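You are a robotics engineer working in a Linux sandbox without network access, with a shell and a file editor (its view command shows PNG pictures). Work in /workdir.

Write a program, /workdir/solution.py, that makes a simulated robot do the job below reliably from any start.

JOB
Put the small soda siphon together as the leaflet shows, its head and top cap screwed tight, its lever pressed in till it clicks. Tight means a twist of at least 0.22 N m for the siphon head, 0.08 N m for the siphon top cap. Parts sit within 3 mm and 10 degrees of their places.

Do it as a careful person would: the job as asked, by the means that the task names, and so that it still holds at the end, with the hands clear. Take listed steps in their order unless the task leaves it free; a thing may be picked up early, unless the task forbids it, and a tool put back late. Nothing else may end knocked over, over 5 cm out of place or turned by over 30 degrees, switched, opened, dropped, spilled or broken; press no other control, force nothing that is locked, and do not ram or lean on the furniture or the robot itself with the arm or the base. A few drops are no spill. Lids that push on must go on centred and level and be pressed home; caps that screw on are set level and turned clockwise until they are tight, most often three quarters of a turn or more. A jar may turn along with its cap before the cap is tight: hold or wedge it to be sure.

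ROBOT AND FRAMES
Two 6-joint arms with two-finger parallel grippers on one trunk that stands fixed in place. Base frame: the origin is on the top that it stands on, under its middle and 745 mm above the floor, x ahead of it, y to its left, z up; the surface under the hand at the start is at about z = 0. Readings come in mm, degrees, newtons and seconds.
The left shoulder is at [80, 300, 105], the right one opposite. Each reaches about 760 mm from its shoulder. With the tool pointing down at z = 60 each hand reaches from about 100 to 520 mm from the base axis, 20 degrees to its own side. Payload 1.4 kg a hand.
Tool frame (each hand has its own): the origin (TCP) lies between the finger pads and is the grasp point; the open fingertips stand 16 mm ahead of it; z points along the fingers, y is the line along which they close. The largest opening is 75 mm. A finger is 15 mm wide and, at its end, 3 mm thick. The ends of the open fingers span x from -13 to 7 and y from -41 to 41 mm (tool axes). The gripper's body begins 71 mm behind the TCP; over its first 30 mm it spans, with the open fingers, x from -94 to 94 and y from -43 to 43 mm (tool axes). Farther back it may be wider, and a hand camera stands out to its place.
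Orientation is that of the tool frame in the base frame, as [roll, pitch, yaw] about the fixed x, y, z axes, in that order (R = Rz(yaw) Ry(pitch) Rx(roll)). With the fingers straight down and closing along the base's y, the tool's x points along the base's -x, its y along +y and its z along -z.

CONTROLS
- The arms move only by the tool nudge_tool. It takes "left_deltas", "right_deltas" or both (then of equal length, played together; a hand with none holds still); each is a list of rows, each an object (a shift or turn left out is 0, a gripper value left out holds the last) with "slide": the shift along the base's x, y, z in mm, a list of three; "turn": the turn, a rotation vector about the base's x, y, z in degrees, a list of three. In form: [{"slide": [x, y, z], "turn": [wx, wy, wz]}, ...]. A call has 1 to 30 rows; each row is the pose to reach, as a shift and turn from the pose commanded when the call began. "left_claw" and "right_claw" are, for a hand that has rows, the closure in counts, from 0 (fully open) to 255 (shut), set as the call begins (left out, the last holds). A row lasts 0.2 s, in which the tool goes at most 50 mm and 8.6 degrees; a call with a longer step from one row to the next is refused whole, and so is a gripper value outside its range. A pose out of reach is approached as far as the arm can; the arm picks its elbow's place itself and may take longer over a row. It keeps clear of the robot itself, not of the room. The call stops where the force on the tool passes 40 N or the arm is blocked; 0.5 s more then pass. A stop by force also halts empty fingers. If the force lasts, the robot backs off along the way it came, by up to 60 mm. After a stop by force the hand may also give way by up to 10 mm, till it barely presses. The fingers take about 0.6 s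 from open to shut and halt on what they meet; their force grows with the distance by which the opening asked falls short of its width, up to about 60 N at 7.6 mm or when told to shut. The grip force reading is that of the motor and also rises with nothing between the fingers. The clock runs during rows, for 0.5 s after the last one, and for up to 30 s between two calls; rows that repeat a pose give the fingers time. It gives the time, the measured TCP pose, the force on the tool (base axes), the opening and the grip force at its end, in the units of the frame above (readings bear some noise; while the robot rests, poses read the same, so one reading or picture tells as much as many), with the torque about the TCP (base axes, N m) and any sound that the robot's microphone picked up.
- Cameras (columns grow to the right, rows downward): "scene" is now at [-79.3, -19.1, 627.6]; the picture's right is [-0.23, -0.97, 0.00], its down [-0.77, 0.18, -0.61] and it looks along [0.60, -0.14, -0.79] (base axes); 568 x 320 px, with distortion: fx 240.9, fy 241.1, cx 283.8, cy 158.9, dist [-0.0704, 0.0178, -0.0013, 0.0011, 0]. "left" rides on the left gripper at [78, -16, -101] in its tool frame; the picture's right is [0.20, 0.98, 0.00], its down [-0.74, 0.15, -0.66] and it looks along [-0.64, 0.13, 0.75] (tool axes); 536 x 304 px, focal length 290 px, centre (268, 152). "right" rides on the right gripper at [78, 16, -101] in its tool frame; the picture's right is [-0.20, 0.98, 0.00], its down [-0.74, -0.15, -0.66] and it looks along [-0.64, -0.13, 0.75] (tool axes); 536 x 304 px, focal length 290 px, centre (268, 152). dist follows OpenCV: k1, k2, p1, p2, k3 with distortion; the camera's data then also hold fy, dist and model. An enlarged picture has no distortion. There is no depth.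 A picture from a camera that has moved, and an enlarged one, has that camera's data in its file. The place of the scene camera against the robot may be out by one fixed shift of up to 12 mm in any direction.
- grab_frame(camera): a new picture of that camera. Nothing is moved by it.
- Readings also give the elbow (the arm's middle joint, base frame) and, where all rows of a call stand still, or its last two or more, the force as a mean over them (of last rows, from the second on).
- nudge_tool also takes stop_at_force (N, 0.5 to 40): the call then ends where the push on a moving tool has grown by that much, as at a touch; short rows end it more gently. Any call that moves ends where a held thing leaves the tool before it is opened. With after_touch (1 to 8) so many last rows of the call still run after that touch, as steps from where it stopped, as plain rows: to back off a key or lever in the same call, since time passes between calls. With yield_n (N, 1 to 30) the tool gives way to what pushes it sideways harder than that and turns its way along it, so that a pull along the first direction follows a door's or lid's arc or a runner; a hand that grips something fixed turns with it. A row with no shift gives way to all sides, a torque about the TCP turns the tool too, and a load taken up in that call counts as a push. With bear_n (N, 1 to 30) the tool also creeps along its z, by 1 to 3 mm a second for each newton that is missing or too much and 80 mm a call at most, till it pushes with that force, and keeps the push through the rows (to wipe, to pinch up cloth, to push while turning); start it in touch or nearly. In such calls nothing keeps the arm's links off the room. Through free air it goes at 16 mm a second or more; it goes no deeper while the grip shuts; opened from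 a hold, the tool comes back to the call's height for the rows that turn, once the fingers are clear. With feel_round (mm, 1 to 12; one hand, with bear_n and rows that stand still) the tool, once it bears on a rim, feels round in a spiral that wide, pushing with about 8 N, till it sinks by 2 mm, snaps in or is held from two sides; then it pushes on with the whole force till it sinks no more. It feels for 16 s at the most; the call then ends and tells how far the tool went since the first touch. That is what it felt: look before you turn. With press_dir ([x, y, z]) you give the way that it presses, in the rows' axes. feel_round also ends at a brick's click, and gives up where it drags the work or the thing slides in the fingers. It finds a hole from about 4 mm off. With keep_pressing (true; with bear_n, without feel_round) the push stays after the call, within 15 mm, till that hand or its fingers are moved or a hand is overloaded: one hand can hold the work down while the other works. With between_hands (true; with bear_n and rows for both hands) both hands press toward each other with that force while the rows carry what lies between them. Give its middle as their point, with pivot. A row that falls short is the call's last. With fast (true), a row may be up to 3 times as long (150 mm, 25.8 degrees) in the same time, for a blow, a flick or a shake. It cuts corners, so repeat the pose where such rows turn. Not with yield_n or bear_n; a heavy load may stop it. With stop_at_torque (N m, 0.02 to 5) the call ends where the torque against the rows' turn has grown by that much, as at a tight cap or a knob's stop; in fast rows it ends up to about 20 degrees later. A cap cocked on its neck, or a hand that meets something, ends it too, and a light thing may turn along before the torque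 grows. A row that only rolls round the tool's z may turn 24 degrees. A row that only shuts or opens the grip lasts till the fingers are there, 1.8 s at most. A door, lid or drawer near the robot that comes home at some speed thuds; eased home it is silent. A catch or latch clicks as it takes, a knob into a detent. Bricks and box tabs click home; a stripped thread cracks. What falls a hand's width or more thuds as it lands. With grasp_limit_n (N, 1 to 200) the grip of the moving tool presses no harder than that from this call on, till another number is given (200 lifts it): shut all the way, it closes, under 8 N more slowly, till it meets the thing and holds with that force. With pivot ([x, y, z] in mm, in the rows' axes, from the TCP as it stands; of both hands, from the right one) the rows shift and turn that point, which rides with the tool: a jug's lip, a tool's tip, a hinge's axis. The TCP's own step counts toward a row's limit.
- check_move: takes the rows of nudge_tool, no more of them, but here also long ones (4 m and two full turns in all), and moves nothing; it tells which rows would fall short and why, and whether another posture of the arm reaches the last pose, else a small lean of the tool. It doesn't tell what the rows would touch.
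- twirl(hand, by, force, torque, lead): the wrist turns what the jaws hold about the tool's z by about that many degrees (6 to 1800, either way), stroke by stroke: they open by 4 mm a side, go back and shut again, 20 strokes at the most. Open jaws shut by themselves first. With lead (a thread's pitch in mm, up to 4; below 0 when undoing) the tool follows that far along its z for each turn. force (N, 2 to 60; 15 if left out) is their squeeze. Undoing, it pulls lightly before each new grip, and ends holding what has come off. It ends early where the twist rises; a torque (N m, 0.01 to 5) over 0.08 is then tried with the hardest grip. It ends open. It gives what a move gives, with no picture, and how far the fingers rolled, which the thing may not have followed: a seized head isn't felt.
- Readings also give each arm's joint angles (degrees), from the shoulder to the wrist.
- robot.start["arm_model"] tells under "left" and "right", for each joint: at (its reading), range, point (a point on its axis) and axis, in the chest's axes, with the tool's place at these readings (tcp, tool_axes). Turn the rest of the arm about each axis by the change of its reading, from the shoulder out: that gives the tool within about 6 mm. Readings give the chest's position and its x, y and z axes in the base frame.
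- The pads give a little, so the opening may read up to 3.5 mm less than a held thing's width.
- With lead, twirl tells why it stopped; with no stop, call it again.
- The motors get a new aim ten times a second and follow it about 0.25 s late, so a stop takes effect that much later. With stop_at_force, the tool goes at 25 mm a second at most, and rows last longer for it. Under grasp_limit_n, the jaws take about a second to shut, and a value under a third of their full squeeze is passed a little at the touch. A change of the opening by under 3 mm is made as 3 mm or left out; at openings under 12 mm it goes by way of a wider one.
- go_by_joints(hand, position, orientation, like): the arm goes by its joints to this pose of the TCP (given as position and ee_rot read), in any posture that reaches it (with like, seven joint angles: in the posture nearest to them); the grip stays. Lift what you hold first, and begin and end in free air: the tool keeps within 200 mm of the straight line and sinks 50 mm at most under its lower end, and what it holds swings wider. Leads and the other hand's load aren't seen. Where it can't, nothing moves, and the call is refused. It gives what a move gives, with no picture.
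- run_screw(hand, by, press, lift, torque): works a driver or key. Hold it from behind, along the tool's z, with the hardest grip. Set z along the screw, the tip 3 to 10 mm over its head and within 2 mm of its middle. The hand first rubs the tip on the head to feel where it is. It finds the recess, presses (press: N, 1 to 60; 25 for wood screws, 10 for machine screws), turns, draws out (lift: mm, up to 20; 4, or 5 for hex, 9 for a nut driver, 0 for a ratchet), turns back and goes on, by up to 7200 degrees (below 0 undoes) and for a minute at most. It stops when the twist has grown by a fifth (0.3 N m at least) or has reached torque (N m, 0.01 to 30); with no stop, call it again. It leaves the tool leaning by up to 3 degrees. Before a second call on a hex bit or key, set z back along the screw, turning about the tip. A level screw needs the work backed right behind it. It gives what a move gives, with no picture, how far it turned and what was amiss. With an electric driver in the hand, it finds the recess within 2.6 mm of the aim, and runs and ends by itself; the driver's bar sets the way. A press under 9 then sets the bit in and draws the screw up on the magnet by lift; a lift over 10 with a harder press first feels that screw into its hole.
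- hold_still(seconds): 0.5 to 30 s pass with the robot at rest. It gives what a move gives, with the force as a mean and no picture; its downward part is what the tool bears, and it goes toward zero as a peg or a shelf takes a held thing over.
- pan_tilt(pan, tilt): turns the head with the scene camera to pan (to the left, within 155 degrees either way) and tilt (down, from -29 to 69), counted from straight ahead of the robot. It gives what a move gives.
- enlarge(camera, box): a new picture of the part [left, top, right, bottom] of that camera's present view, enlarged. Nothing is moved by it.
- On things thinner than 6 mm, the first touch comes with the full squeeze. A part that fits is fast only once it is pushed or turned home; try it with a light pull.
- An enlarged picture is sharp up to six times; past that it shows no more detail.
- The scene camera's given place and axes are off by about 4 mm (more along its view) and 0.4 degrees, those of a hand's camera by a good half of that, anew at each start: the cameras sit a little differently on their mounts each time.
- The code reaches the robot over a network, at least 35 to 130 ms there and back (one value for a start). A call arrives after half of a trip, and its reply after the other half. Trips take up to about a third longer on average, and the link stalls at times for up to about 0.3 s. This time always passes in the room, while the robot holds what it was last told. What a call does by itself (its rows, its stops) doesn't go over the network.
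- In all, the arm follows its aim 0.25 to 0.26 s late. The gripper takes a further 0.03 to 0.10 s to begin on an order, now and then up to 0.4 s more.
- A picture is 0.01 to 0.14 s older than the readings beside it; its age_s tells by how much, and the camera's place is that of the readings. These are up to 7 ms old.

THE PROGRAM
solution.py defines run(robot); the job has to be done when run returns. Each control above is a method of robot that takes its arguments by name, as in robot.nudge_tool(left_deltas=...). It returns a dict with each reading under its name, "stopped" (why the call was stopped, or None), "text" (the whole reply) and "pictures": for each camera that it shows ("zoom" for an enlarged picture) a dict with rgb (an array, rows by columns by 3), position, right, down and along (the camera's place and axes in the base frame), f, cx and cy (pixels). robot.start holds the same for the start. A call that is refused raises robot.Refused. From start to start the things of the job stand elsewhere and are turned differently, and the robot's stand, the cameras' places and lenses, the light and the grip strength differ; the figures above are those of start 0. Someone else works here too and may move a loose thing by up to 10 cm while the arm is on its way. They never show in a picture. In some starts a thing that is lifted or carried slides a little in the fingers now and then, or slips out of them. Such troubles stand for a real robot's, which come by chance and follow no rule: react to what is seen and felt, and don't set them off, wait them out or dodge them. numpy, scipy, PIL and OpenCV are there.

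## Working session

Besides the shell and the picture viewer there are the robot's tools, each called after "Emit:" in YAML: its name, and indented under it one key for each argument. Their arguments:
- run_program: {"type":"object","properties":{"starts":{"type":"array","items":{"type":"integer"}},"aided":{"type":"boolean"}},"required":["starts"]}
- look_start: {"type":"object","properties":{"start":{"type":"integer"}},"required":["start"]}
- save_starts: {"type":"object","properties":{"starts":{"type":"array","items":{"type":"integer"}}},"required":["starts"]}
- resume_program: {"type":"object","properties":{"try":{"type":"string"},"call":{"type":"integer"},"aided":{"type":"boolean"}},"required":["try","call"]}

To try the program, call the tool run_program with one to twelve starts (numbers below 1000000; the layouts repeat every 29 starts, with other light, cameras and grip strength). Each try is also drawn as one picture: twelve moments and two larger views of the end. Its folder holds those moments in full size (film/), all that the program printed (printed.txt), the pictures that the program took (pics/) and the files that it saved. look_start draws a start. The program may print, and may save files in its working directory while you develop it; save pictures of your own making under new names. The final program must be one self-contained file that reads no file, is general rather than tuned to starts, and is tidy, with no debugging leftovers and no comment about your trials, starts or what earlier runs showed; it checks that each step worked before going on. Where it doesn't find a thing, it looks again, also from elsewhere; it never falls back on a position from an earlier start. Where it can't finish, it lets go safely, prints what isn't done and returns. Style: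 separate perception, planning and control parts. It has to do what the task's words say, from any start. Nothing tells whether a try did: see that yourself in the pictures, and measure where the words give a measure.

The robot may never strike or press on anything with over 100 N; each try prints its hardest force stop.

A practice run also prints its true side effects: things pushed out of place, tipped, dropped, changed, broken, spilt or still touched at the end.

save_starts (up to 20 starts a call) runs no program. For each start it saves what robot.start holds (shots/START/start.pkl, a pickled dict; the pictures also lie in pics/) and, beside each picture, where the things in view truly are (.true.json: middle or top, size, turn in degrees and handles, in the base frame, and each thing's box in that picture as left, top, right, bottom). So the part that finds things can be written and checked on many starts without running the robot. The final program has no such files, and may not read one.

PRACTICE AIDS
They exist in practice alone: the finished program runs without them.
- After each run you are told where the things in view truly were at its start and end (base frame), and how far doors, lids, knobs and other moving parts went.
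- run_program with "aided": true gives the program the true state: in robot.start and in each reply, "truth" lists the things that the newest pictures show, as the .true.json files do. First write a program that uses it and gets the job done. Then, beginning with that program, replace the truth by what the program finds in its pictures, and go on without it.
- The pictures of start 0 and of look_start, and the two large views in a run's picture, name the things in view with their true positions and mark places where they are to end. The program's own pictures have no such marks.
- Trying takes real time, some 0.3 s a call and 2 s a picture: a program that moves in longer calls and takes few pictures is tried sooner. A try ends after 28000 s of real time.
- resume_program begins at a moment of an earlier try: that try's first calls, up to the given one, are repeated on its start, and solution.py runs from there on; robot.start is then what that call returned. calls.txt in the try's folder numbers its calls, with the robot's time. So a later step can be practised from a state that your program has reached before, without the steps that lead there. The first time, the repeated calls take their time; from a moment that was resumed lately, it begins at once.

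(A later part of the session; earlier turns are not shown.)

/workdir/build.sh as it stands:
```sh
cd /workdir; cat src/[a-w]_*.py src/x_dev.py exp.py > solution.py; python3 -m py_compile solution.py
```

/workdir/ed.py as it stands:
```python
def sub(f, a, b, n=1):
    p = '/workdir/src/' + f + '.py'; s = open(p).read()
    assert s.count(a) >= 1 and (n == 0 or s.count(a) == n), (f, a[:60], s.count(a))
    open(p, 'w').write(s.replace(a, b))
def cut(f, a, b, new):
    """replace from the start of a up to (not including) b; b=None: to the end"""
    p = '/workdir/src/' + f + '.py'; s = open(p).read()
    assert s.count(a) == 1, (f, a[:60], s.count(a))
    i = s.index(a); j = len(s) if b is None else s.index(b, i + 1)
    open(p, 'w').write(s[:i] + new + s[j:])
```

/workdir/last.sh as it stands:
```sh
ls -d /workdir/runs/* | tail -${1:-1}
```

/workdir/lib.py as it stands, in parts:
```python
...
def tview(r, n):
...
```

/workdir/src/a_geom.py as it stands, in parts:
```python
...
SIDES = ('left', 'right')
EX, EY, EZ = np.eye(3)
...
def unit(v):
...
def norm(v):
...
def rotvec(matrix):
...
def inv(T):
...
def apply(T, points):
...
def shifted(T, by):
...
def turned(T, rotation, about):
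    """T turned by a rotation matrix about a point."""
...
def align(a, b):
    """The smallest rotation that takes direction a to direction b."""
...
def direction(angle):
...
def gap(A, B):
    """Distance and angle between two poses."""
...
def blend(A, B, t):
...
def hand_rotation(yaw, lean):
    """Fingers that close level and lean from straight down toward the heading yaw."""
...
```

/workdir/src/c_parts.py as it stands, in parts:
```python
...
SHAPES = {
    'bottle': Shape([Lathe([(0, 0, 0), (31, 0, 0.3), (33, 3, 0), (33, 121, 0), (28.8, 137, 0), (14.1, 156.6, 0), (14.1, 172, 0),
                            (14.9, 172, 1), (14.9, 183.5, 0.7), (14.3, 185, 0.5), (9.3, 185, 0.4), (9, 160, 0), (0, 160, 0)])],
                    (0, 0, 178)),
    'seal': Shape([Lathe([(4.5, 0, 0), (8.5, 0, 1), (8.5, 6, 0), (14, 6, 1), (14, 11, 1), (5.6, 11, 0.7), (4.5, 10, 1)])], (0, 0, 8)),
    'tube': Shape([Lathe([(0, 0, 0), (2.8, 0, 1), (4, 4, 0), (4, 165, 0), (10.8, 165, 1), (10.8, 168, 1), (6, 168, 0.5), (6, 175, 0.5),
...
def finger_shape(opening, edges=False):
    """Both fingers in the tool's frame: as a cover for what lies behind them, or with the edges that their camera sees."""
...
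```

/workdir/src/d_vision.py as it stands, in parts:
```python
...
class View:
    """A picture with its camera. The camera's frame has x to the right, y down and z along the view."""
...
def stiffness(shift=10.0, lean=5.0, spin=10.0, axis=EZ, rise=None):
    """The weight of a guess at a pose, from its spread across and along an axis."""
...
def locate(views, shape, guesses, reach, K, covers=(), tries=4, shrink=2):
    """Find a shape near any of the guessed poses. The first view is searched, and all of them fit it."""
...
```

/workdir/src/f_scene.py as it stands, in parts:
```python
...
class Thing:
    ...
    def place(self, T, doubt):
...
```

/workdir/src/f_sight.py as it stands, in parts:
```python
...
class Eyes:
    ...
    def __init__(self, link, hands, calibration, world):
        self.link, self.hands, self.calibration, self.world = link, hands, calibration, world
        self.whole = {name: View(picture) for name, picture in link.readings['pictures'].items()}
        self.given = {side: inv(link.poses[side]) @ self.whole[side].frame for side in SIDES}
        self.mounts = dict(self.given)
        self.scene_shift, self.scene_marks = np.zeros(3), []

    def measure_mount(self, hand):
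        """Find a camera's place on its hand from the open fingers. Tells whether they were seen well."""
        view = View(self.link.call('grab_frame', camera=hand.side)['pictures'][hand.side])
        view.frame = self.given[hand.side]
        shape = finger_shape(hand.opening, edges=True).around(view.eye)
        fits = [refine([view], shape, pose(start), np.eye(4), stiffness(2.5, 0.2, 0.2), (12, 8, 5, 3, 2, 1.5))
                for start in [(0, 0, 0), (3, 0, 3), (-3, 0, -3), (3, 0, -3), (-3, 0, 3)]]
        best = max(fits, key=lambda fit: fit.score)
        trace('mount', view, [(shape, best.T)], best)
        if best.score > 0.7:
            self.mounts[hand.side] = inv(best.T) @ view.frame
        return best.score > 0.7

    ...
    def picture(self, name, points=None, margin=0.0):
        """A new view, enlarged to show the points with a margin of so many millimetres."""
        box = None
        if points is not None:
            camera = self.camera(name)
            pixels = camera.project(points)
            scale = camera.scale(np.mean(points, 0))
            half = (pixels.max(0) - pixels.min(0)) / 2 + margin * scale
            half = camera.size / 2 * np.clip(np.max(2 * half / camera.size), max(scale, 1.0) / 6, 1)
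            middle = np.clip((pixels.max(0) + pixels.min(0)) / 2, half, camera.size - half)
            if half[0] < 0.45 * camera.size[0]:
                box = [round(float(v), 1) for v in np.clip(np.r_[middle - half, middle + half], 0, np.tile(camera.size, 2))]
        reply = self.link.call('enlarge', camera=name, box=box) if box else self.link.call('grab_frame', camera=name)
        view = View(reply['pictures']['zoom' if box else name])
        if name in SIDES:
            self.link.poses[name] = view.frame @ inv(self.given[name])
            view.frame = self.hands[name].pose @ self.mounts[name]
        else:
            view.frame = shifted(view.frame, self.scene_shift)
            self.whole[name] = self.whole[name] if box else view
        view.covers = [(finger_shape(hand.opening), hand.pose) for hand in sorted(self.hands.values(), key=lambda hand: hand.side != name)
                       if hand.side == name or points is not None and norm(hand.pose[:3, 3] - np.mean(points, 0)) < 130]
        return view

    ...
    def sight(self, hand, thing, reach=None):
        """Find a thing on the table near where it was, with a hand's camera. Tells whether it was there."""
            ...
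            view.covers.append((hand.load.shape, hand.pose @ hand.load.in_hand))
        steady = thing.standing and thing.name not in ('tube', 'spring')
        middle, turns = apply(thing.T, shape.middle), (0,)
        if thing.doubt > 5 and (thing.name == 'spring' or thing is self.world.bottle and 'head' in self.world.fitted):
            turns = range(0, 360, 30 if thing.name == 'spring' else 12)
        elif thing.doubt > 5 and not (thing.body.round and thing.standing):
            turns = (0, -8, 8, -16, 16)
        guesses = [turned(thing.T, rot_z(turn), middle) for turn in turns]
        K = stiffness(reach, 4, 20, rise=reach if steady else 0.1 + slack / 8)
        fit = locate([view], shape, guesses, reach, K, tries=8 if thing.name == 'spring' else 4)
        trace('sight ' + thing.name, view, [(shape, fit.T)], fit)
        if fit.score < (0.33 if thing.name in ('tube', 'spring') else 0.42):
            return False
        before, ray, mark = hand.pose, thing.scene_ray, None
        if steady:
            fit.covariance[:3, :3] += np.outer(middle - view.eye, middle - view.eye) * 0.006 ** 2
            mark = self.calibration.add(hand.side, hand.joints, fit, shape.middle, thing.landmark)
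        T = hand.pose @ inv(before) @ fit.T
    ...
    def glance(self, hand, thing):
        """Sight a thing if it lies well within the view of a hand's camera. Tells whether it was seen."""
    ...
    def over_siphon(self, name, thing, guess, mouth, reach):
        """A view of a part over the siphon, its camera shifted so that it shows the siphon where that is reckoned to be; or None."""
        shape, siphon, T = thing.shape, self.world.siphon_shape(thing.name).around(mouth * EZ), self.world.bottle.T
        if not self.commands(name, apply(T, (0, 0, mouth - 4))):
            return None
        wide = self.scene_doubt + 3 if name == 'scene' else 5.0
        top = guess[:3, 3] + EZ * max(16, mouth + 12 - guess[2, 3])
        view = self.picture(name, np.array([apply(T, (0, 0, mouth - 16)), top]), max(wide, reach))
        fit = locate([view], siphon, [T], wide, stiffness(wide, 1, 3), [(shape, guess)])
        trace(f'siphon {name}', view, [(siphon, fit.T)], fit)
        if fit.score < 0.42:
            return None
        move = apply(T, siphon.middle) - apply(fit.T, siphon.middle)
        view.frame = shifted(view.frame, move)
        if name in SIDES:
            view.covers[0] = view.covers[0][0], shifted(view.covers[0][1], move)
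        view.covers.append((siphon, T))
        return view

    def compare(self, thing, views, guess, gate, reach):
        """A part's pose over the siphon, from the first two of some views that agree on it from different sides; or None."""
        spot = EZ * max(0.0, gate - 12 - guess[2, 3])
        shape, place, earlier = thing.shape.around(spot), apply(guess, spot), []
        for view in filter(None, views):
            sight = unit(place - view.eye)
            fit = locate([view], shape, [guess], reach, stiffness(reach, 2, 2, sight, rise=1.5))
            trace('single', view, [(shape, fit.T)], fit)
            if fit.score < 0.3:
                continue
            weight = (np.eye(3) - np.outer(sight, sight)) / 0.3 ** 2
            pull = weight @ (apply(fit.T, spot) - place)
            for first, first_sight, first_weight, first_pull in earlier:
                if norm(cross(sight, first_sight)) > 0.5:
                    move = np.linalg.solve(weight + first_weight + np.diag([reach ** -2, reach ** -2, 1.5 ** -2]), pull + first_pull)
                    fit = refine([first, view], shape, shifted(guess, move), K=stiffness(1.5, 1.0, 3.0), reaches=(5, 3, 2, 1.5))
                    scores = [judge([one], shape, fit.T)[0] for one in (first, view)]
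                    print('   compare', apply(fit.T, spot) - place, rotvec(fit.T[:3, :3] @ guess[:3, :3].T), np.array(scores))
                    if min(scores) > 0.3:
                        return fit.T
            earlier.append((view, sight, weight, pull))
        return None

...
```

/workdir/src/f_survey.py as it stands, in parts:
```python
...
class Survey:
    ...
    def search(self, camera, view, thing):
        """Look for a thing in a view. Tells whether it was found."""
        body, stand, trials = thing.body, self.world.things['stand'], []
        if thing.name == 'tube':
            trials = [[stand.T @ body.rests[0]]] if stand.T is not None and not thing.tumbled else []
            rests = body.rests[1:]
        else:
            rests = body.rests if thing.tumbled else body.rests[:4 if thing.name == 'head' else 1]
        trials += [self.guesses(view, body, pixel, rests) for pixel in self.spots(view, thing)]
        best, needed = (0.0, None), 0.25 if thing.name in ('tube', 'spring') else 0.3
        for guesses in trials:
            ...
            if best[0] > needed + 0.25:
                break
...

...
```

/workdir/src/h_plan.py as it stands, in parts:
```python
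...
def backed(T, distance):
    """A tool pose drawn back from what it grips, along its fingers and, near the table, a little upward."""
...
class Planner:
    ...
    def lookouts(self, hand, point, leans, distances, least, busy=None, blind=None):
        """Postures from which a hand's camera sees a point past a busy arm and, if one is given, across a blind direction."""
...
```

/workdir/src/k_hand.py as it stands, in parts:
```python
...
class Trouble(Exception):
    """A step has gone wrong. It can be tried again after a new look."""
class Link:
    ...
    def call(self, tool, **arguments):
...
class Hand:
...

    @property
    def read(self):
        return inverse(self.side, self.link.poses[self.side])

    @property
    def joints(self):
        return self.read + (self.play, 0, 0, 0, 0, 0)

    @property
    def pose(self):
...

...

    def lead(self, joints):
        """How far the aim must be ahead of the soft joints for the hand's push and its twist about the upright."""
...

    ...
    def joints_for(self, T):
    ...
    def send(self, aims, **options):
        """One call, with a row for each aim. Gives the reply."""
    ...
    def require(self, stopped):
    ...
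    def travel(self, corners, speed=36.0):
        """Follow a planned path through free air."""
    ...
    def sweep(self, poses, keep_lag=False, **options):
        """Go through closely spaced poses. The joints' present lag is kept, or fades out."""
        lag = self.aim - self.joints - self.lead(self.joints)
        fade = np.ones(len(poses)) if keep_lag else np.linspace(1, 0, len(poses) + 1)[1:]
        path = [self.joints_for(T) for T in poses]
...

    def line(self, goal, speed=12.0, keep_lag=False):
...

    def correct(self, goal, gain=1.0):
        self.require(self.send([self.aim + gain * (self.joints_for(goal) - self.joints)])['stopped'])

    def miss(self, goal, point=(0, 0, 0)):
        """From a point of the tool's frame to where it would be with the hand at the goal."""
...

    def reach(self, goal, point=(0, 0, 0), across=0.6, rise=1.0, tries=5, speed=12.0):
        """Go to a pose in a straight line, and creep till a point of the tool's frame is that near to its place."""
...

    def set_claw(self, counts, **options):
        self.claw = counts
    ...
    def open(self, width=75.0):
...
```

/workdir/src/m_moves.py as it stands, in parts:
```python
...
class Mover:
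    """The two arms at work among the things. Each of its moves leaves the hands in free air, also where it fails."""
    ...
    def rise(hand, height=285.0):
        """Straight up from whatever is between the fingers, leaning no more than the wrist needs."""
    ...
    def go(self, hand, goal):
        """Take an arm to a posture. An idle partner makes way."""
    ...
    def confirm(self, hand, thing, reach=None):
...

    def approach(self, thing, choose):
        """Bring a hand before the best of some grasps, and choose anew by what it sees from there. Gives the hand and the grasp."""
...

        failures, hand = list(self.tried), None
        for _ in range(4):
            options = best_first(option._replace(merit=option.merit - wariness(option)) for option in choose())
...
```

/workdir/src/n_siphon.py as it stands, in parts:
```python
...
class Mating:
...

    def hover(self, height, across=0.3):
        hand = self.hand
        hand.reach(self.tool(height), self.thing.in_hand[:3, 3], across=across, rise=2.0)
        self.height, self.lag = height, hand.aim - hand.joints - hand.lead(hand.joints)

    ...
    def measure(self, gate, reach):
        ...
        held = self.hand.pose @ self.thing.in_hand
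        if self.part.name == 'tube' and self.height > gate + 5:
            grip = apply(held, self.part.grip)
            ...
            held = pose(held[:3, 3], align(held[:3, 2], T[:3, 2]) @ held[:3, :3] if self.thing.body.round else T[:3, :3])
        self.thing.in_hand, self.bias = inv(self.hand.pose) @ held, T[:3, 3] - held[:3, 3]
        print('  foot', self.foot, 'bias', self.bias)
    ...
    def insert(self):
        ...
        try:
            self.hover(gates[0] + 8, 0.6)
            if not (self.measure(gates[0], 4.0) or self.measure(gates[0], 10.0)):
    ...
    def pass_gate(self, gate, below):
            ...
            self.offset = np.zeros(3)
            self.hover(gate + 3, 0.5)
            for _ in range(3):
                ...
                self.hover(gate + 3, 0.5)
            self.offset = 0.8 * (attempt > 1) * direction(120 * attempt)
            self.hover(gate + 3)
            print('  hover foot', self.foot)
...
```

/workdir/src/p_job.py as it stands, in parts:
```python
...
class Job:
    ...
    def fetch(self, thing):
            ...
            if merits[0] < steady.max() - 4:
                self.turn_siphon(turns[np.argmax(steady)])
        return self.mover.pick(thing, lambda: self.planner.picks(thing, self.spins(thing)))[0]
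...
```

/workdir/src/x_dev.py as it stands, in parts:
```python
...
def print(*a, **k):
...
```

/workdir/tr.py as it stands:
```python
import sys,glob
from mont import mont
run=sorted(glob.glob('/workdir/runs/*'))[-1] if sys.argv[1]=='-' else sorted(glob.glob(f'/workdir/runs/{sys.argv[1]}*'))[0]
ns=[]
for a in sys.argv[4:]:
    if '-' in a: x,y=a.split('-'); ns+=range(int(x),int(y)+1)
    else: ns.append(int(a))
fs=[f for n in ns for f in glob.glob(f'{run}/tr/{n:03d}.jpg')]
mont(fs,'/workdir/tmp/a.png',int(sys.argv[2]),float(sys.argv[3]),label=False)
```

View /workdir/tmp/a.png

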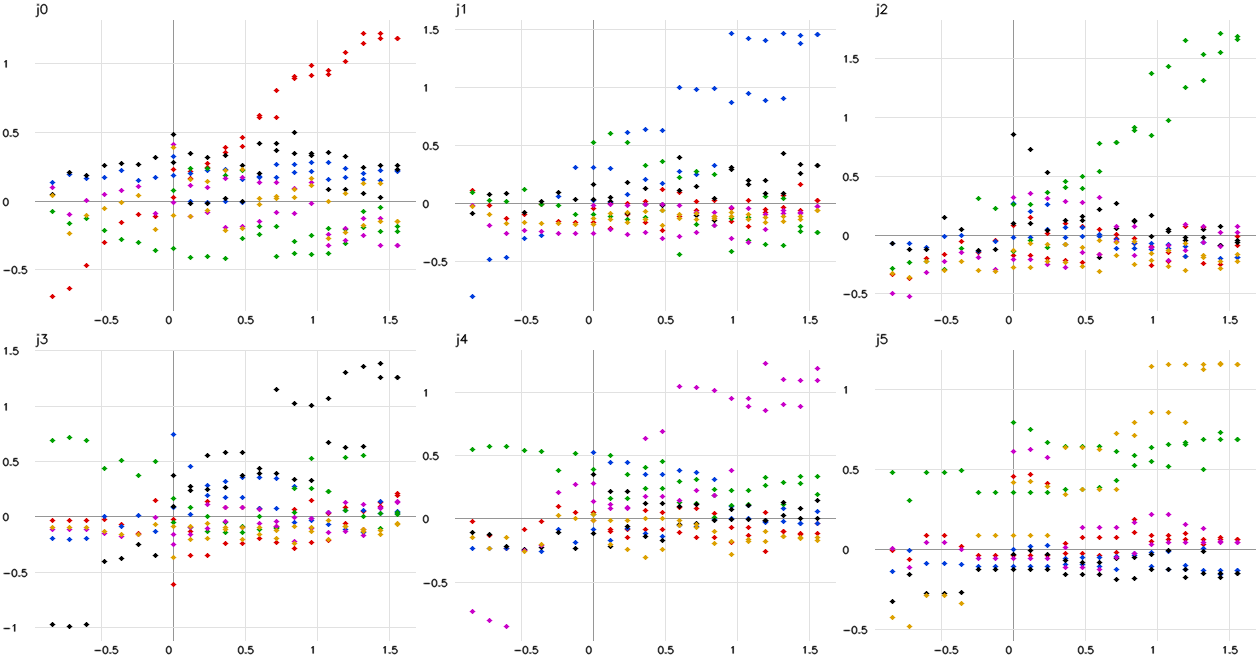

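```bash
cd /workdir && cat > exp.py <<'E'
def run(robot):
    m = Mover(robot); h = m.hands['right']; link = m.link
    rng = np.random.default_rng(0)
    def rel(tag):
        v = View(link.call('grab_frame', camera='right')['pictures']['right'])
        G = inv(link.poses['right']) @ v.frame
        print(tag, G[:3, 3], rotvec(G @ inv(m.eyes.given['right'])), (v.frame @ inv(m.eyes.given['right']))[:3, 3] - link.poses['right'][:3, 3])
    print(m.eyes.given['right'][:3, 3]); rel('start')
    m.rise(h); rel('risen')
    for T0 in (pose((330, -40, 230), hand_rotation(50, 38)), pose((470, -130, 200), hand_rotation(20, 62))):
        h.travel([h.joints, h.joints_for(T0)]); rel('there')
        up = (h.joints_for(shifted(T0, EZ)) - h.joints_for(T0)); print('up', up)
        w = np.where(np.abs(up) > 0.05, np.sign(up), 1.0) * (0.6, 1.0, 1.5, 1.2, 1.0, 1.0)
        for s in range(6):
            E = []
            for g in range(7):
                goal = shifted(T0, rng.normal(size=3) * (2, 2, 2)); G = h.joints_for(goal); e = []; d = np.zeros(6)
                for it in range(5):
                    if s == 0: h.send([h.aim + (1 if it < 2 else .75) * (G - h.joints)])
                    elif s == 1: h.send([G + np.clip(h.aim - h.joints, -.35, .35) * .7 + 0.5 * np.clip(G - h.joints, -.5, .5)])
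                    else:
                        if it: d += 0.6 * (G - h.joints)
                        elif g: d = D
                        a = G + d
                        h.send({2: [a + 8 * up, a + 4 * up, a], 3: [a + w, a], 4: [a + w, a - .7 * w, a + .45 * w, a - .25 * w, a], 5: [a + w, a + w * .6, a + w * .3, a + w * .1, a]}[s])
                    e.append(h.miss(goal))
                D = d; E.append(e)
            E = np.array(E)
            print('S', s, 'xy', np.sqrt((E[..., :2] ** 2).sum(2).mean(0)), 'z', np.sqrt((E[..., 2] ** 2).mean(0)), 'p<.5', (np.linalg.norm(E[:, 1:, :2], axis=2) < .5).mean().round(2), 'd', d)
E
sh build.sh
```

```text
(no output)
```

Emit:
run_program:
  starts: [0]

```text
start 0: the program ran to its end; ended at 475 s after 427 calls; force stops 0; side effects: none; picture: runs/042_start0/film.png
truly, at the start (base frame, mm): small siphon bottle middle [331.0, 57.0, 93.0], turned 171.0 degrees; neck seal middle [259.0, 216.0, 6.0], turned -167.0 degrees; dip tube middle [496.0, -14.0, 100.0], turned -170.0 degrees; valve plunger middle [358.0, -58.0, 19.0], turned -108.0 degrees; valve spring middle [438.0, -229.0, 8.0], turned 137.0 degrees; siphon head middle [396.0, -142.0, 13.0], turned -134.0 degrees; siphon lever middle [205.0, -148.0, 7.0], turned -41.0 degrees; siphon top cap middle [224.0, -15.0, 14.0], turned 165.0 degrees; tube stand middle [496.0, -14.0, 25.0], turned -170.0 degrees; siphon leaflet middle [755.0, -280.0, 133.0], turned -178.0 degrees
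truly, at the end (base frame, mm): small siphon bottle middle [331.0, 57.0, 93.0], turned 171.0 degrees; neck seal middle [259.0, 216.0, 6.0], turned -167.0 degrees; dip tube middle [496.0, -14.0, 100.0], turned -170.0 degrees; valve plunger middle [358.0, -58.0, 19.0], turned -108.0 degrees; siphon head middle [396.0, -142.0, 13.0], turned -134.0 degrees; siphon lever middle [205.0, -148.0, 7.0], turned -41.0 degrees; siphon top cap middle [224.0, -15.0, 14.0], turned 165.0 degrees; tube stand middle [496.0, -14.0, 25.0], turned -170.0 degrees; siphon leaflet middle [755.0, -280.0, 133.0], turned -178.0 degrees
```

```bash
cd /workdir && cat $(sh last.sh)/out.txt
```

```text
[  78.29   17.53 -101.44]
start [  78.29   17.63 -101.44] [-0.01 -0.   -0.02] [0.01 0.14 0.  ]
risen [  77.68   17.48 -101.07] [ 0.   -0.01 -0.01] [ 0.73 -0.03 -0.01]
there [  76.93   16.61 -100.31] [-0.1   0.04  0.04] [ 1.75  0.82 -0.16]
up [-0.    0.07 -0.32  0.24 -0.   -0.  ]
S 0 xy [1.57 1.16 0.69 0.84 1.16] z [0.92 0.59 0.76 0.57 0.65] p<.5 0.32 d [0. 0. 0. 0. 0. 0.]
S 1 xy [1.2  0.66 0.68 0.93 0.54] z [1.3  0.5  0.91 0.58 0.4 ] p<.5 0.39 d [0. 0. 0. 0. 0. 0.]
S 2 xy [0.79 0.66 0.81 0.98 0.76] z [1.23 0.93 0.5  0.94 1.14] p<.5 0.21 d [ 0.13 -0.28  0.26 -0.36  0.01  0.04]
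S 3 xy [1.75 0.8  0.89 0.95 0.61] z [1.25 0.81 1.   0.59 0.65] p<.5 0.36 d [-0.33 -0.17  0.01 -0.15 -0.21 -0.29]
S 4 xy [1.12 0.93 0.73 0.93 0.86] z [0.65 0.97 0.34 0.4  0.79] p<.5 0.32 d [ 0.04  0.02 -0.24  0.06  0.09 -0.03]
S 5 xy [0.73 0.63 1.12 0.75 0.82] z [0.99 0.78 0.4  0.8  0.94] p<.5 0.18 d [-0.25 -0.4   0.44 -0.45 -0.32 -0.42]
there [  77.08   17.32 -100.55] [-0.07 -0.01  0.07] [1.34 0.3  0.64]
up [-0.   -0.01 -0.22  0.23 -0.   -0.  ]
S 0 xy [1.96 1.09 1.18 0.94 0.65] z [2.17 1.75 1.58 1.29 1.08] p<.5 0.29 d [0. 0. 0. 0. 0. 0.]
S 1 xy [1.01 0.88 0.95 0.67 0.72] z [1.96 0.73 1.13 1.36 1.45] p<.5 0.29 d [0. 0. 0. 0. 0. 0.]
S 2 xy [0.6  0.77 0.7  0.82 0.55] z [2.38 1.6  1.48 0.89 1.26] p<.5 0.43 d [ 0.07  0.26  0.29 -0.51  0.22  0.19]
S 3 xy [1.05 0.85 0.96 0.88 0.8 ] z [0.69 0.36 0.7  0.92 0.73] p<.5 0.29 d [-0.29 -0.3   0.43 -0.58 -0.41 -0.27]
S 4 xy [1.18 1.01 0.75 0.97 1.06] z [0.86 0.92 1.12 0.79 0.53] p<.5 0.25 d [-0.02  0.1   0.14 -0.55  0.13 -0.05]
S 5 xy [1.13 1.07 0.92 0.75 0.95] z [1.1  0.79 0.86 0.82 0.76] p<.5 0.18 d [-0.26 -0.17  0.34 -0.48 -0.29 -0.33]
```

```bash
cd /workdir && cat > exp.py <<'E'
def run(robot):
    m = Mover(robot); link = m.link
    rng = np.random.default_rng(0)
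    for h in m.hands.values(): m.rise(h)
    for side, T0 in (('right', pose((330, -40, 260), hand_rotation(50, 38))), ('right', pose((500, -230, 200), hand_rotation(20, 62))), ('left', pose((440, 330, 60), hand_rotation(-10, 40)))):
        h = m.hands[side]
        h.travel([h.joints, h.joints_for(T0)])
        for s in range(4):
            N = []; EE = []
            for g in range(9):
                goal = shifted(T0, rng.normal(size=3) * (2, 2, 2)); G = h.joints_for(goal)
                back = backed(goal, 22); h.send([h.joints_for(x) for x in (blend(goal, back, .5), back, back, blend(goal, back, .7), blend(goal, back, .35), blend(goal, back, .1), goal)])
                trim = np.zeros(6)
                for it in range(13):
                    e = h.miss(goal); EE.append(e)
                    if norm(e[:2]) < .6 and abs(e[2]) < .8: break
                    lag, err = h.aim - h.joints, G - h.joints
                    trim = .5 * trim + .5 * lag if s == 1 else .6 * trim + .4 * lag
                    if s == 0: h.send([G + np.clip(lag, -.35, .35) * .7 + 0.5 * np.clip(err, -.5, .5)])
                    elif s == 1: h.send([G + trim + .3 * err])
                    elif s == 2: h.send([G + trim + np.clip(3 * err, -.45, .45), G + trim])
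                    else: h.send([G + .7 * lag + .4 * err])
                N.append(it)
            EE = np.array(EE); print(side, 'S', s, N, np.mean(N).round(1), np.sqrt((EE ** 2).mean(0)), np.abs(EE).max(0))
E
sh build.sh
```

```text
(no output)
```

Emit:
run_program:
  starts: [29]

```text
start 29: the program ran to its end; ended at 648 s after 606 calls; force stops 0; side effects: none; picture: runs/043_start29/film.png
truly, at the start (base frame, mm): small siphon bottle middle [331.0, 57.0, 93.0], turned 171.0 degrees; neck seal middle [259.0, 216.0, 6.0], turned -167.0 degrees; dip tube middle [496.0, -14.0, 100.0], turned -170.0 degrees; valve plunger middle [358.0, -58.0, 19.0], turned -108.0 degrees; valve spring middle [438.0, -229.0, 8.0], turned 137.0 degrees; siphon head middle [396.0, -142.0, 13.0], turned -134.0 degrees; siphon lever middle [205.0, -148.0, 7.0], turned -41.0 degrees; siphon top cap middle [224.0, -15.0, 14.0], turned 165.0 degrees; tube stand middle [496.0, -14.0, 25.0], turned -170.0 degrees; siphon leaflet middle [755.0, -280.0, 133.0], turned -178.0 degrees
truly, at the end (base frame, mm): small siphon bottle middle [331.0, 57.0, 93.0], turned 171.0 degrees; neck seal middle [259.0, 216.0, 6.0], turned -167.0 degrees; dip tube middle [496.0, -14.0, 100.0], turned -170.0 degrees; valve plunger middle [358.0, -58.0, 19.0], turned -108.0 degrees; siphon head middle [396.0, -142.0, 13.0], turned -134.0 degrees; siphon lever middle [205.0, -148.0, 7.0], turned -41.0 degrees; siphon top cap middle [224.0, -15.0, 14.0], turned 165.0 degrees; siphon leaflet middle [755.0, -280.0, 133.0], turned -178.0 degrees; tube stand middle [496.0, -14.0, 25.0], turned -170.0 degrees
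```

```bash
cd /workdir && cat $(sh last.sh)/out.txt
```

```text
right S 0 [1, 2, 1, 1, 4, 2, 11, 3, 3] 3.1 [0.59 0.81 1.34] [1.35 1.86 2.78]
right S 1 [9, 1, 10, 1, 1, 7, 2, 3, 1] 3.9 [0.52 0.87 1.23] [1.36 2.14 2.83]
right S 2 [12, 4, 9, 2, 4, 6, 11, 8, 5] 6.8 [0.7  0.92 1.01] [1.52 2.16 2.45]
right S 3 [1, 6, 3, 1, 3, 6, 4, 7, 1] 3.6 [0.39 0.72 1.31] [1.23 2.26 3.38]
right S 0 [1, 2, 4, 12, 1, 7, 4, 1, 5] 4.1 [0.88 0.74 1.43] [2.16 2.13 3.04]
right S 1 [1, 1, 1, 6, 1, 4, 3, 2, 8] 3.0 [0.91 0.74 1.55] [1.66 1.7  3.81]
right S 2 [7, 4, 3, 12, 11, 8, 7, 5, 12] 7.7 [0.93 1.13 1.01] [2.28 2.59 3.32]
right S 3 [6, 7, 4, 3, 1, 6, 3, 9, 3] 4.7 [0.9  0.6  1.29] [2.5  1.51 3.03]
left S 0 [1, 4, 1, 2, 7, 3, 4, 3, 1] 2.9 [0.5  0.78 1.3 ] [1.21 2.3  2.72]
left S 1 [3, 1, 5, 1, 7, 6, 2, 3, 2] 3.3 [0.74 0.8  1.45] [2.03 2.21 2.97]
left S 2 [11, 9, 6, 7, 3, 11, 7, 3, 11] 7.6 [0.69 0.85 1.3 ] [1.54 1.96 3.59]
left S 3 [1, 2, 11, 2, 6, 3, 3, 1, 6] 3.9 [0.66 0.9  1.43] [1.42 2.44 3.61]
```

```bash
cd /workdir && cat > e1.py <<'E'
from ed import *
cut('k_hand', "    def correct(self", "    def miss(self", "")
cut('k_hand', "    def reach(self", "    def set_claw", '''    def reach(self, goal, point=(0, 0, 0), across=0.6, rise=1.0, speed=12.0):
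        """Go to a pose in a straight line, and creep till a point of the tool's frame is that near to its place.
        The joints stick and slip, so their lag is averaged over the tries, and the later tries ask for less."""
        if max(np.divide(gap(self.pose, goal), (4.0, 2.0))) > 1:
            self.line(goal, speed)
        joints, trim = self.joints_for(goal), 0.0
        for attempt in range(18):
            miss = self.miss(goal, point)
            if max(norm(miss[:2]) / across, abs(miss[2]) / rise, gap(self.pose, goal)[1] / 0.9) < max(1.0, attempt / 8):
                return
            if norm(self.lag) > 7:
                self.line(self.pose)
                break
            trim = (trim + self.strain) / 2
            self.require(self.send([joints + self.lead(joints) + trim + 0.3 * (joints - self.joints)])['stopped'])
        if norm(self.miss(goal, point)) > 4:
            raise Trouble(f'the {self.side} hand is held back')

''')
sub('k_hand', "    def lead(self, joints):", '''    @property
    def strain(self):
        """How far the joints trail their aim, beyond what the hand's push accounts for."""
        return self.aim - self.joints - self.lead(self.joints)

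    def lead(self, joints):''')
sub('k_hand', "        lag = self.aim - self.joints - self.lead(self.joints)\n", "        lag = self.strain\n")
sub('n_siphon', "height, hand.aim - hand.joints - hand.lead(hand.joints)", "height, hand.strain")
sub('n_siphon', "across=0.3):", "across=0.45):")
sub('n_siphon', "rise=2.0)", "rise=1.5)")
sub('n_siphon', "self.hover(gates[0] + 8, 0.6)", "self.hover(gates[0] + 8, 1.2)")
sub('n_siphon', "self.hover(gate + 3, 0.5)", "self.hover(gate + 3)", 0)
sub('n_siphon', "            self.offset = 0.8 * (attempt > 1) * direction(120 * attempt)\n", "            self.offset = 0.8 * (attempt > 1) * direction(120 * attempt)\n")
sub('f_sight', "        self.given = {side: inv(link.poses[side]) @ self.whole[side].frame for side in SIDES}\n        self.mounts = dict(self.given)\n",
    "        self.mounts = {side: inv(link.poses[side]) @ self.whole[side].frame for side in SIDES}\n")
sub('f_sight', "        view = View(self.link.call('grab_frame', camera=hand.side)['pictures'][hand.side])\n        view.frame = self.given[hand.side]\n",
    "        view = View(self.link.call('grab_frame', camera=hand.side)['pictures'][hand.side], self.mounts[hand.side])\n")
sub('f_sight', "            self.link.poses[name] = view.frame @ inv(self.given[name])\n", "")
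E
python3 e1.py && echo "" > exp.py && sh build.sh && cat > o.sh <<'E'
# o.sh [run] : condensed out.txt
d=$(ls -d /workdir/runs/${1:-}* | tail -1); cut -c1-${W:-170} $d/out.txt | grep -v "single\|# [0-9]* siphon\|examine\|gone \[\]\|mount"
E
```

```text
(no output)
```

Emit:
run_program:
  starts: [0]

```text
start 0: the program ran to its end; ended at 113 s after 114 calls; force stops 0; side effects: none; picture: runs/044_start0/film.png
truly, at the start (base frame, mm): small siphon bottle middle [331.0, 57.0, 93.0], turned 171.0 degrees; neck seal middle [259.0, 216.0, 6.0], turned -167.0 degrees; dip tube middle [496.0, -14.0, 100.0], turned -170.0 degrees; valve plunger middle [358.0, -58.0, 19.0], turned -108.0 degrees; valve spring middle [438.0, -229.0, 8.0], turned 137.0 degrees; siphon head middle [396.0, -142.0, 13.0], turned -134.0 degrees; siphon lever middle [205.0, -148.0, 7.0], turned -41.0 degrees; siphon top cap middle [224.0, -15.0, 14.0], turned 165.0 degrees; tube stand middle [496.0, -14.0, 25.0], turned -170.0 degrees; siphon leaflet middle [755.0, -280.0, 133.0], turned -178.0 degrees
truly, at the end (base frame, mm): small siphon bottle middle [331.0, 57.0, 93.0], turned 171.0 degrees; neck seal middle [331.0, 57.0, 185.0], turned 166.0 degrees; dip tube middle [497.0, -11.0, 100.0], turned -147.0 degrees; valve plunger middle [358.0, -58.0, 19.0], turned -108.0 degrees; siphon head middle [396.0, -142.0, 13.0], turned -134.0 degrees; siphon lever middle [205.0, -148.0, 7.0], turned -41.0 degrees; siphon top cap middle [224.0, -15.0, 14.0], turned 165.0 degrees
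Trouble: the grip on the tube failed
Trouble: there is no way to grip the tube
Trouble: there is no way to grip the tube
Trouble: there is no way to grip the tube
Trouble: there is no way to grip the tube
Trouble: there is no way to grip the tube
Not done: put the tube in place; put the head in place; screw the head tight; put the plunger in place; put th
```

```bash
cd /workdir && sh o.sh | sed -n '8,170p'
```

```text
site [331.35  54.79   0.  ] [331.35  54.79   0.  ]
===== STEP 2 put the seal in place: call 30 clock 36.8 real 18 cpu 5
approach seal right 60 merit 45 lean 32 [69.42 43.82 69.35 30.83 -3.35 -2.4 ]
  # 17 sight seal 0.90 n184 [264.31 217.49   1.56] axis [-0.18  0.13]
  # 18 sight seal 0.91 n250 [264.98 217.39   0.56] axis [-0.08  0.11]
at grasp t54.2 right p [262.82 212.77  20.73] lag [ 0.96 -3.18 -4.24] E [-0.31 -0.75  0.83  0.02] F [ 0.7 -0.2 -0.7] M [-0.01 -0.06  0.05] w 50.0 0.1 None {}
lifted t57.4 right p [262.67 211.65  40.46] lag [-0.48 -1.34 -6.49] E [-0.3  -0.91  1.5  -0.01] F [-0.9 -0.9 -1.4] M [ 0.05 -0.01 -0.01] w 24.5 1.8 None {}
  # 19 inspect seal 0.87 n213 [263.93 216.71  19.18] axis [0.08 0.97]
   in hand change [ 0.24  0.47 -0.29] [ 0.58 -0.08  0.23]
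  # 20 inspect seal 0.78 n214 [332.34  55.7  197.2 ] axis [0.66 0.75]
   in hand change [-0.06  0.97 -0.1 ] [0.92 0.04 0.73]
  # 21 sight bottle 0.70 n121 [334.45  54.99  -2.61] axis [0.41 1.11]
  # 22 sight bottle 0.74 n95 [325.14  56.44   3.04] axis [0.4 0.5]
   compare [-0.7   0.14  0.14] [ 0.22 -0.74  2.21] [0.79 0.62]
  foot [ -0.44   0.45 193.13] bias [-0.7   0.14  0.14]
   compare [-0.45  0.15  0.19] [0.01 0.12 1.46] [0.8  0.62]
  foot [ -0.63   0.24 189.66] bias [-1.15  0.29  0.33]
  hover foot [  0.5    0.06 188.27]
descend 181.5 foot [ -0.09   0.74 182.17] t79.7 right p [327.4   52.46 204.1 ] lag [-0.03 -0.44  0.04] E [-0.24  0.12 -0.04  0.02] F [1.5 2.4 3.4] M [-0.05 -0.03 -0.06] w
  # 32 seated seal 0.92 n212 [328.94  55.88 179.29] axis [0.02 0.21]
seated seal (array([-0.37, -0.43,  0.29]), array([0.02, 0.21]))
===== STEP 3 put the tube in place: call 83 clock 84.4 real 45 cpu 9
approach tube right 36 merit 46 lean 60 [34.81  9.83 96.24 10.6   3.97  4.  ]
  # 33 sight tube 0.50 n92 [480.38 -24.69  11.57] axis [2.78 2.36]
  # 34 sight tube 0.67 n128 [489.97 -20.29  10.76] axis [0.46 1.12]
at grasp t92.6 right p [485.53 -21.22 192.11] lag [-0.06  0.89  1.08] E [ 0.2  -0.24 -0.12 -0.01] F [0.3 0.9 0.5] M [-0.03  0.09 -0.07] w 34.2 0.0 None {}
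bad grip t95.5 right p [486.74 -21.31 192.17] lag [0.84 1.19 1.18] E [-0.61 -0.42  0.06 -0.04] F [0.8 0.4 0.9] M [-0.01  0.02 -0.03] w 0.0 31.0 None {}
Trouble: the grip on the tube failed
  gone ['tube']
Trouble: there is no way to grip the tube
Trouble: there is no way to grip the tube
Trouble: there is no way to grip the tube
Trouble: there is no way to grip the tube
Trouble: there is no way to grip the tube
Not done: put the tube in place; put the head in place; screw the head tight; put the plunger in place; put the lever in place; put the spring in place; put the cap in pl
```

```bash
cd /workdir && python3 tr.py - 3 0.62 5 33 34 35 13 16; grep -n "examine tube" $(sh last.sh)/out.txt
```

```text
6:  # 5 examine tube c0.95 0.77 n143 [488.63 -10.89  12.04] axis [ 0.12 -0.24]
58:  # 35 examine tube c1.00 0.40 n132 [553.06 -14.13   3.9 ] axis [57.25 -0.09]
```

View /workdir/tmp/a.png

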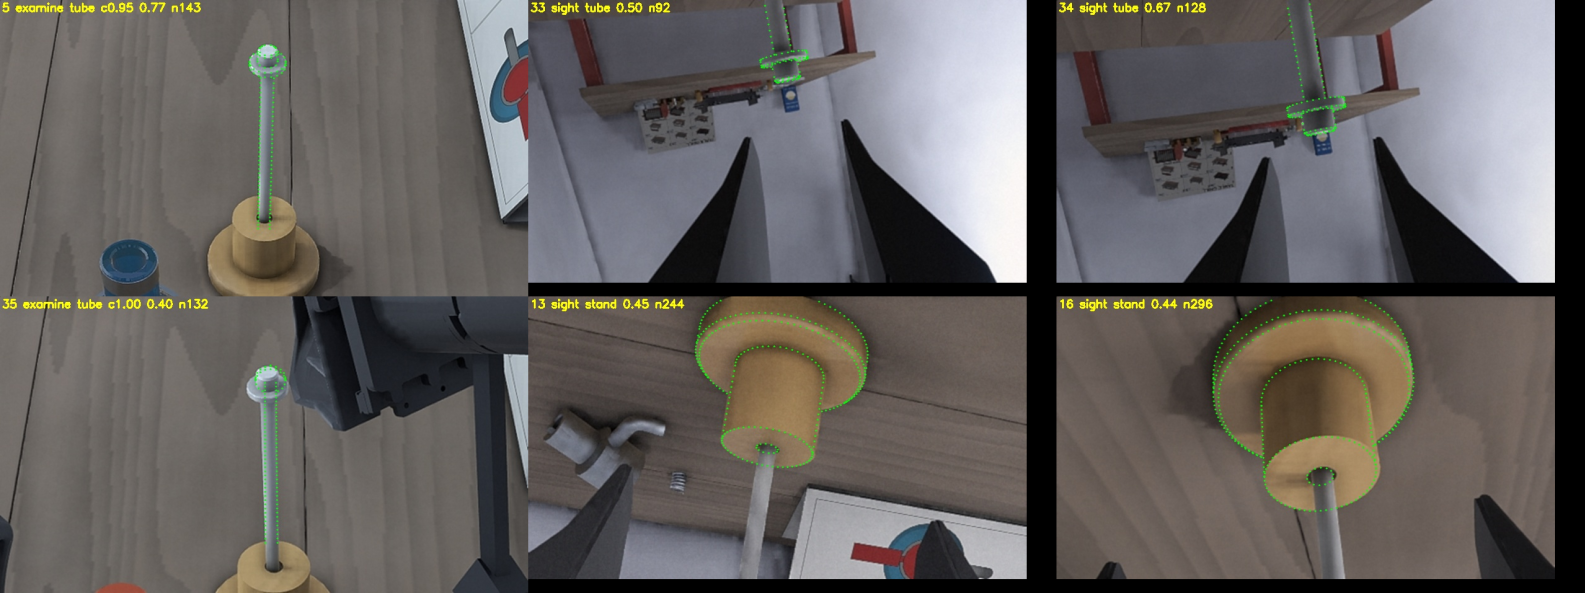

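```bash
cd /workdir && cat > t1.py <<'E'
from lib import *
for r, n in (('039',43),('039',44),('040',65),('040',66),('044',33),('044',34)):
    v, d = tview(r, n)
    v.covers = [(finger_shape(34), d['covers'][0])]
    sh = SHAPES['tube']; top = apply(d['fit'][1], sh.middle); G = pose(top - sh.middle); s = unit(top - v.eye)
    out = []
    for dd in (-5, 0, 5, 10):
        f = locate([v], sh, [shifted(G, dd * s)], 5, stiffness(10, 1.0, 20, rise=5))
        out.append(f'{f.score:.2f} {apply(f.T, sh.middle)}')
    print(r, n, top, round(d['fit'][0], 2), '|', *out)
E
python3 t1.py
```

```text
039 43 [494.65 -14.9  180.03] 0.55 | 0.54 [492.55 -15.78 180.33] 0.55 [493.19 -15.5  180.21] 0.55 [494.37 -14.91 180.03] 0.54 [495.05 -14.65 179.9 ]
039 44 [493.81 -17.29 179.66] 0.53 | 0.53 [491.01 -18.16 180.17] 0.54 [491.53 -17.88 180.14] 0.56 [504.99 -11.33 178.75] 0.57 [505.64 -11.02 178.72]
040 65 [493.7  -15.84 180.02] 0.64 | 0.65 [493.65 -15.89 180.04] 0.64 [494.2  -15.63 179.97] 0.64 [494.86 -15.32 179.91] 0.62 [495.91 -14.79 179.78]
040 66 [492.31 -16.02 179.07] 0.56 | 0.52 [488.35 -18.14 180.18] 0.55 [490.41 -17.19 179.99] 0.55 [496.03 -14.34 179.37] 0.53 [496.3  -14.19 179.36]
044 33 [488.53 -17.77 179.23] 0.5 | 0.41 [490.44 -16.95 179.55] 0.64 [492.83 -15.88 178.11] 0.65 [493.83 -15.4  177.96] 0.65 [494.41 -15.12 177.87]
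044 34 [491.3  -17.   178.72] 0.67 | 0.69 [492.3  -16.52 178.59] 0.68 [492.53 -16.4  178.57] 0.68 [492.93 -16.21 178.51] 0.67 [493.67 -15.85 178.4 ]
```

```bash
cd /workdir && cat > e1.py <<'E'
from ed import *
sub('f_survey', "if stand.T is not None and not thing.tumbled else []", "if stand.T is not None else []")
cut('f_sight', "        K = stiffness(reach, 4, 20, rise=reach if steady", "        fit = locate([view], shape, guesses, reach, K, tries=8", '''        sight = unit(middle - view.eye)
        K = stiffness(reach, 4, 20, rise=reach if steady or sight[2] > -0.5 else 0.1 + slack / 8)
        if not steady and sight[2] > -0.5:
            K[:3, :3] += np.outer(sight, sight) / (0.3 * thing.doubt) ** 2
''')
sub('f_sight', "top = guess[:3, 3] + EZ * max(16, mouth + 12 - guess[2, 3])", "top = guess[:3, 3] + EZ * max(55 if thing.name == 'tube' else 16, mouth + 12 - guess[2, 3])")
cut('n_siphon', "        if self.part.name == 'tube' and self.height > gate + 5:", "        self.thing.in_hand, self.bias =", '''        turn = align(held[:3, 2], T[:3, 2]) if self.thing.body.round else T[:3, :3] @ held[:3, :3].T
        held = turned(held, turn, apply(held, self.part.grip))
''')
sub('m_moves', "    def approach(self, thing, choose):", '''    def look_down_on(self, hand, thing):
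        """Sight a thing from above, where its known height tells how far away it is."""
        for lookout in self.planner.lookouts(hand, apply(thing.T, thing.shape.middle), (0, 12, 24), (210, 260), 25)[:1]:
            self.go(hand, lookout.plan)
            if thing.name == 'tube' and self.world.things['stand'].T is not None:
                self.eyes.glance(hand, self.world.things['stand'])
            self.confirm(hand, thing)

    def approach(self, thing, choose):''')
sub('m_moves', "        failures, hand = list(self.tried), None\n", '''        for option in choose()[:1]:
            option.hand.open()
            self.look_down_on(option.hand, thing)
        failures, hand = list(self.tried), None
''')
E
python3 e1.py && echo "RESUME=('044_start0',3)" > exp.py && sh build.sh
```

```text
(no output)
```

Emit:
resume_program:
  try: "044_start0"
  call: 83

```text
start 0: the program ran to its end; ended at 132 s after 56 calls; force stops 0; side effects: ss tube is still touched; picture: runs/045_start0/film.png
truly, at the start (base frame, mm): small siphon bottle middle [331.0, 57.0, 93.0], turned 171.0 degrees; neck seal middle [259.0, 216.0, 6.0], turned -167.0 degrees; dip tube middle [496.0, -14.0, 100.0], turned -170.0 degrees; valve plunger middle [358.0, -58.0, 19.0], turned -108.0 degrees; valve spring middle [438.0, -229.0, 8.0], turned 137.0 degrees; siphon head middle [396.0, -142.0, 13.0], turned -134.0 degrees; siphon lever middle [205.0, -148.0, 7.0], turned -41.0 degrees; siphon top cap middle [224.0, -15.0, 14.0], turned 165.0 degrees; tube stand middle [496.0, -14.0, 25.0], turned -170.0 degrees; siphon leaflet middle [755.0, -280.0, 133.0], turned -178.0 degrees
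truly, at the end (base frame, mm): small siphon bottle middle [331.0, 57.0, 93.0], turned 171.0 degrees; neck seal middle [331.0, 57.0, 185.0], turned 166.0 degrees; dip tube middle [262.0, -301.0, 398.0], turned 116.0 degrees; valve plunger middle [358.0, -58.0, 19.0], turned -108.0 degrees; siphon head middle [396.0, -142.0, 13.0], turned -134.0 degrees; siphon lever middle [205.0, -148.0, 7.0], turned -41.0 degrees; siphon top cap middle [224.0, -15.0, 14.0], turned 165.0 degrees
Trouble: the grip on the tube failed
Trouble: the tube cannot be fitted as it is held
Trouble: the tube cannot be fitted as it is held
Trouble: the tube cannot be fitted as it is held
Trouble: the tube cannot be fitted as it is held
Trouble: the tube cannot be fitted as it is held
Not done: put the tube in place; put the head in place; screw the head tight; put the plunger in place; put th
```

```bash
cd /workdir && sh o.sh | head -150
```

```text
===== STEP 3 put the tube in place: call 84 clock 85.4 real 28 cpu 0
approach tube right 36 merit 46 lean 60 [34.81  9.83 96.24 10.6   3.97  4.  ]
  # 1 sight tube 0.60 n96 [491.54 -17.83  11.39] axis [0.18 0.88]
  # 2 sight tube 0.63 n128 [483.44 -23.36  10.36] axis [2.95 2.68]
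at grasp t93.9 right p [486.27 -18.93 191.6 ] lag [-0.27 -0.9  -0.55] E [-0.53 -0.38 -0.02 -0.07] F [-3.4 -2.8 -2.1] M [ 0.02 -0.06 -0.04] w 34.6 0.1 None {}
bad grip t96.4 right p [486.49 -19.05 191.44] lag [-0.37 -0.5  -0.75] E [-0.3  -0.13  0.02 -0.03] F [-0.2 -0.8  1. ] M [0.01 0.08 0.  ] w 20.2 21.7 None {}
Trouble: the grip on the tube failed
  gone ['tube']
approach tube right 36 merit 46 lean 60 [ 25.44  14.47  89.48  17.53 -29.7  -17.32]
  # 4 sight tube 0.71 n90 [495.72 -18.62  10.4 ] axis [-0.27  0.74]
  # 5 sight tube 0.69 n126 [493.29 -21.83  10.59] axis [0.48 1.9 ]
at grasp t111.3 right p [489.44 -20.9  191.56] lag [-0.64 -1.21  1.34] E [ 0.44  0.24 -0.62  0.02] F [0.3 0.  0.6] M [ 0.06 -0.01 -0.01] w 34.6 0.0 None {}
lifted t116.8 right p [489.7  -19.87 254.02] lag [-0.8   1.19  1.49] E [ 0.39  0.25 -0.07 -0.02] F [6.  2.2 3.5] M [-0.04  0.07  0.05] w 10.8 22.8 None {}
  # 6 inspect tube 0.75 n150 [499.47 -13.97  72.41] axis [-2.41 -1.38]
   in hand change [-0.17 -4.26  0.25] [ 2.85 -0.46 -3.19]
Trouble: the tube cannot be fitted as it is held
  # 7 inspect tube 0.77 n150 [499.15 -14.66  72.23] axis [-2.31 -1.37]
   in hand change [-0.02 -0.02  0.02] [ 0.02 -0.01 -0.04]
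Trouble: the tube cannot be fitted as it is held
  # 8 inspect tube 0.77 n150 [499.2  -14.08  72.65] axis [-2.37 -1.45]
   in hand change [ 0. -0. -0.] [-0.08 -0.02  0.1 ]
Trouble: the tube cannot be fitted as it is held
  # 9 inspect tube 0.76 n150 [499.39 -14.36  72.43] axis [-2.37 -1.39]
   in hand change [ 0.02 -0.06 -0.02] [0.01 0.01 0.03]
Trouble: the tube cannot be fitted as it is held
  # 10 inspect tube 0.75 n150 [499.41 -14.4   72.39] axis [-2.32 -1.33]
   in hand change [ 0.    0.08 -0.  ] [-0.1  -0.02  0.22]
Trouble: the tube cannot be fitted as it is held
Not done: put the tube in place; put the head in place; screw the head tight; put the plunger in place; put the lever in place; put the spring in place; put the cap in pl
```

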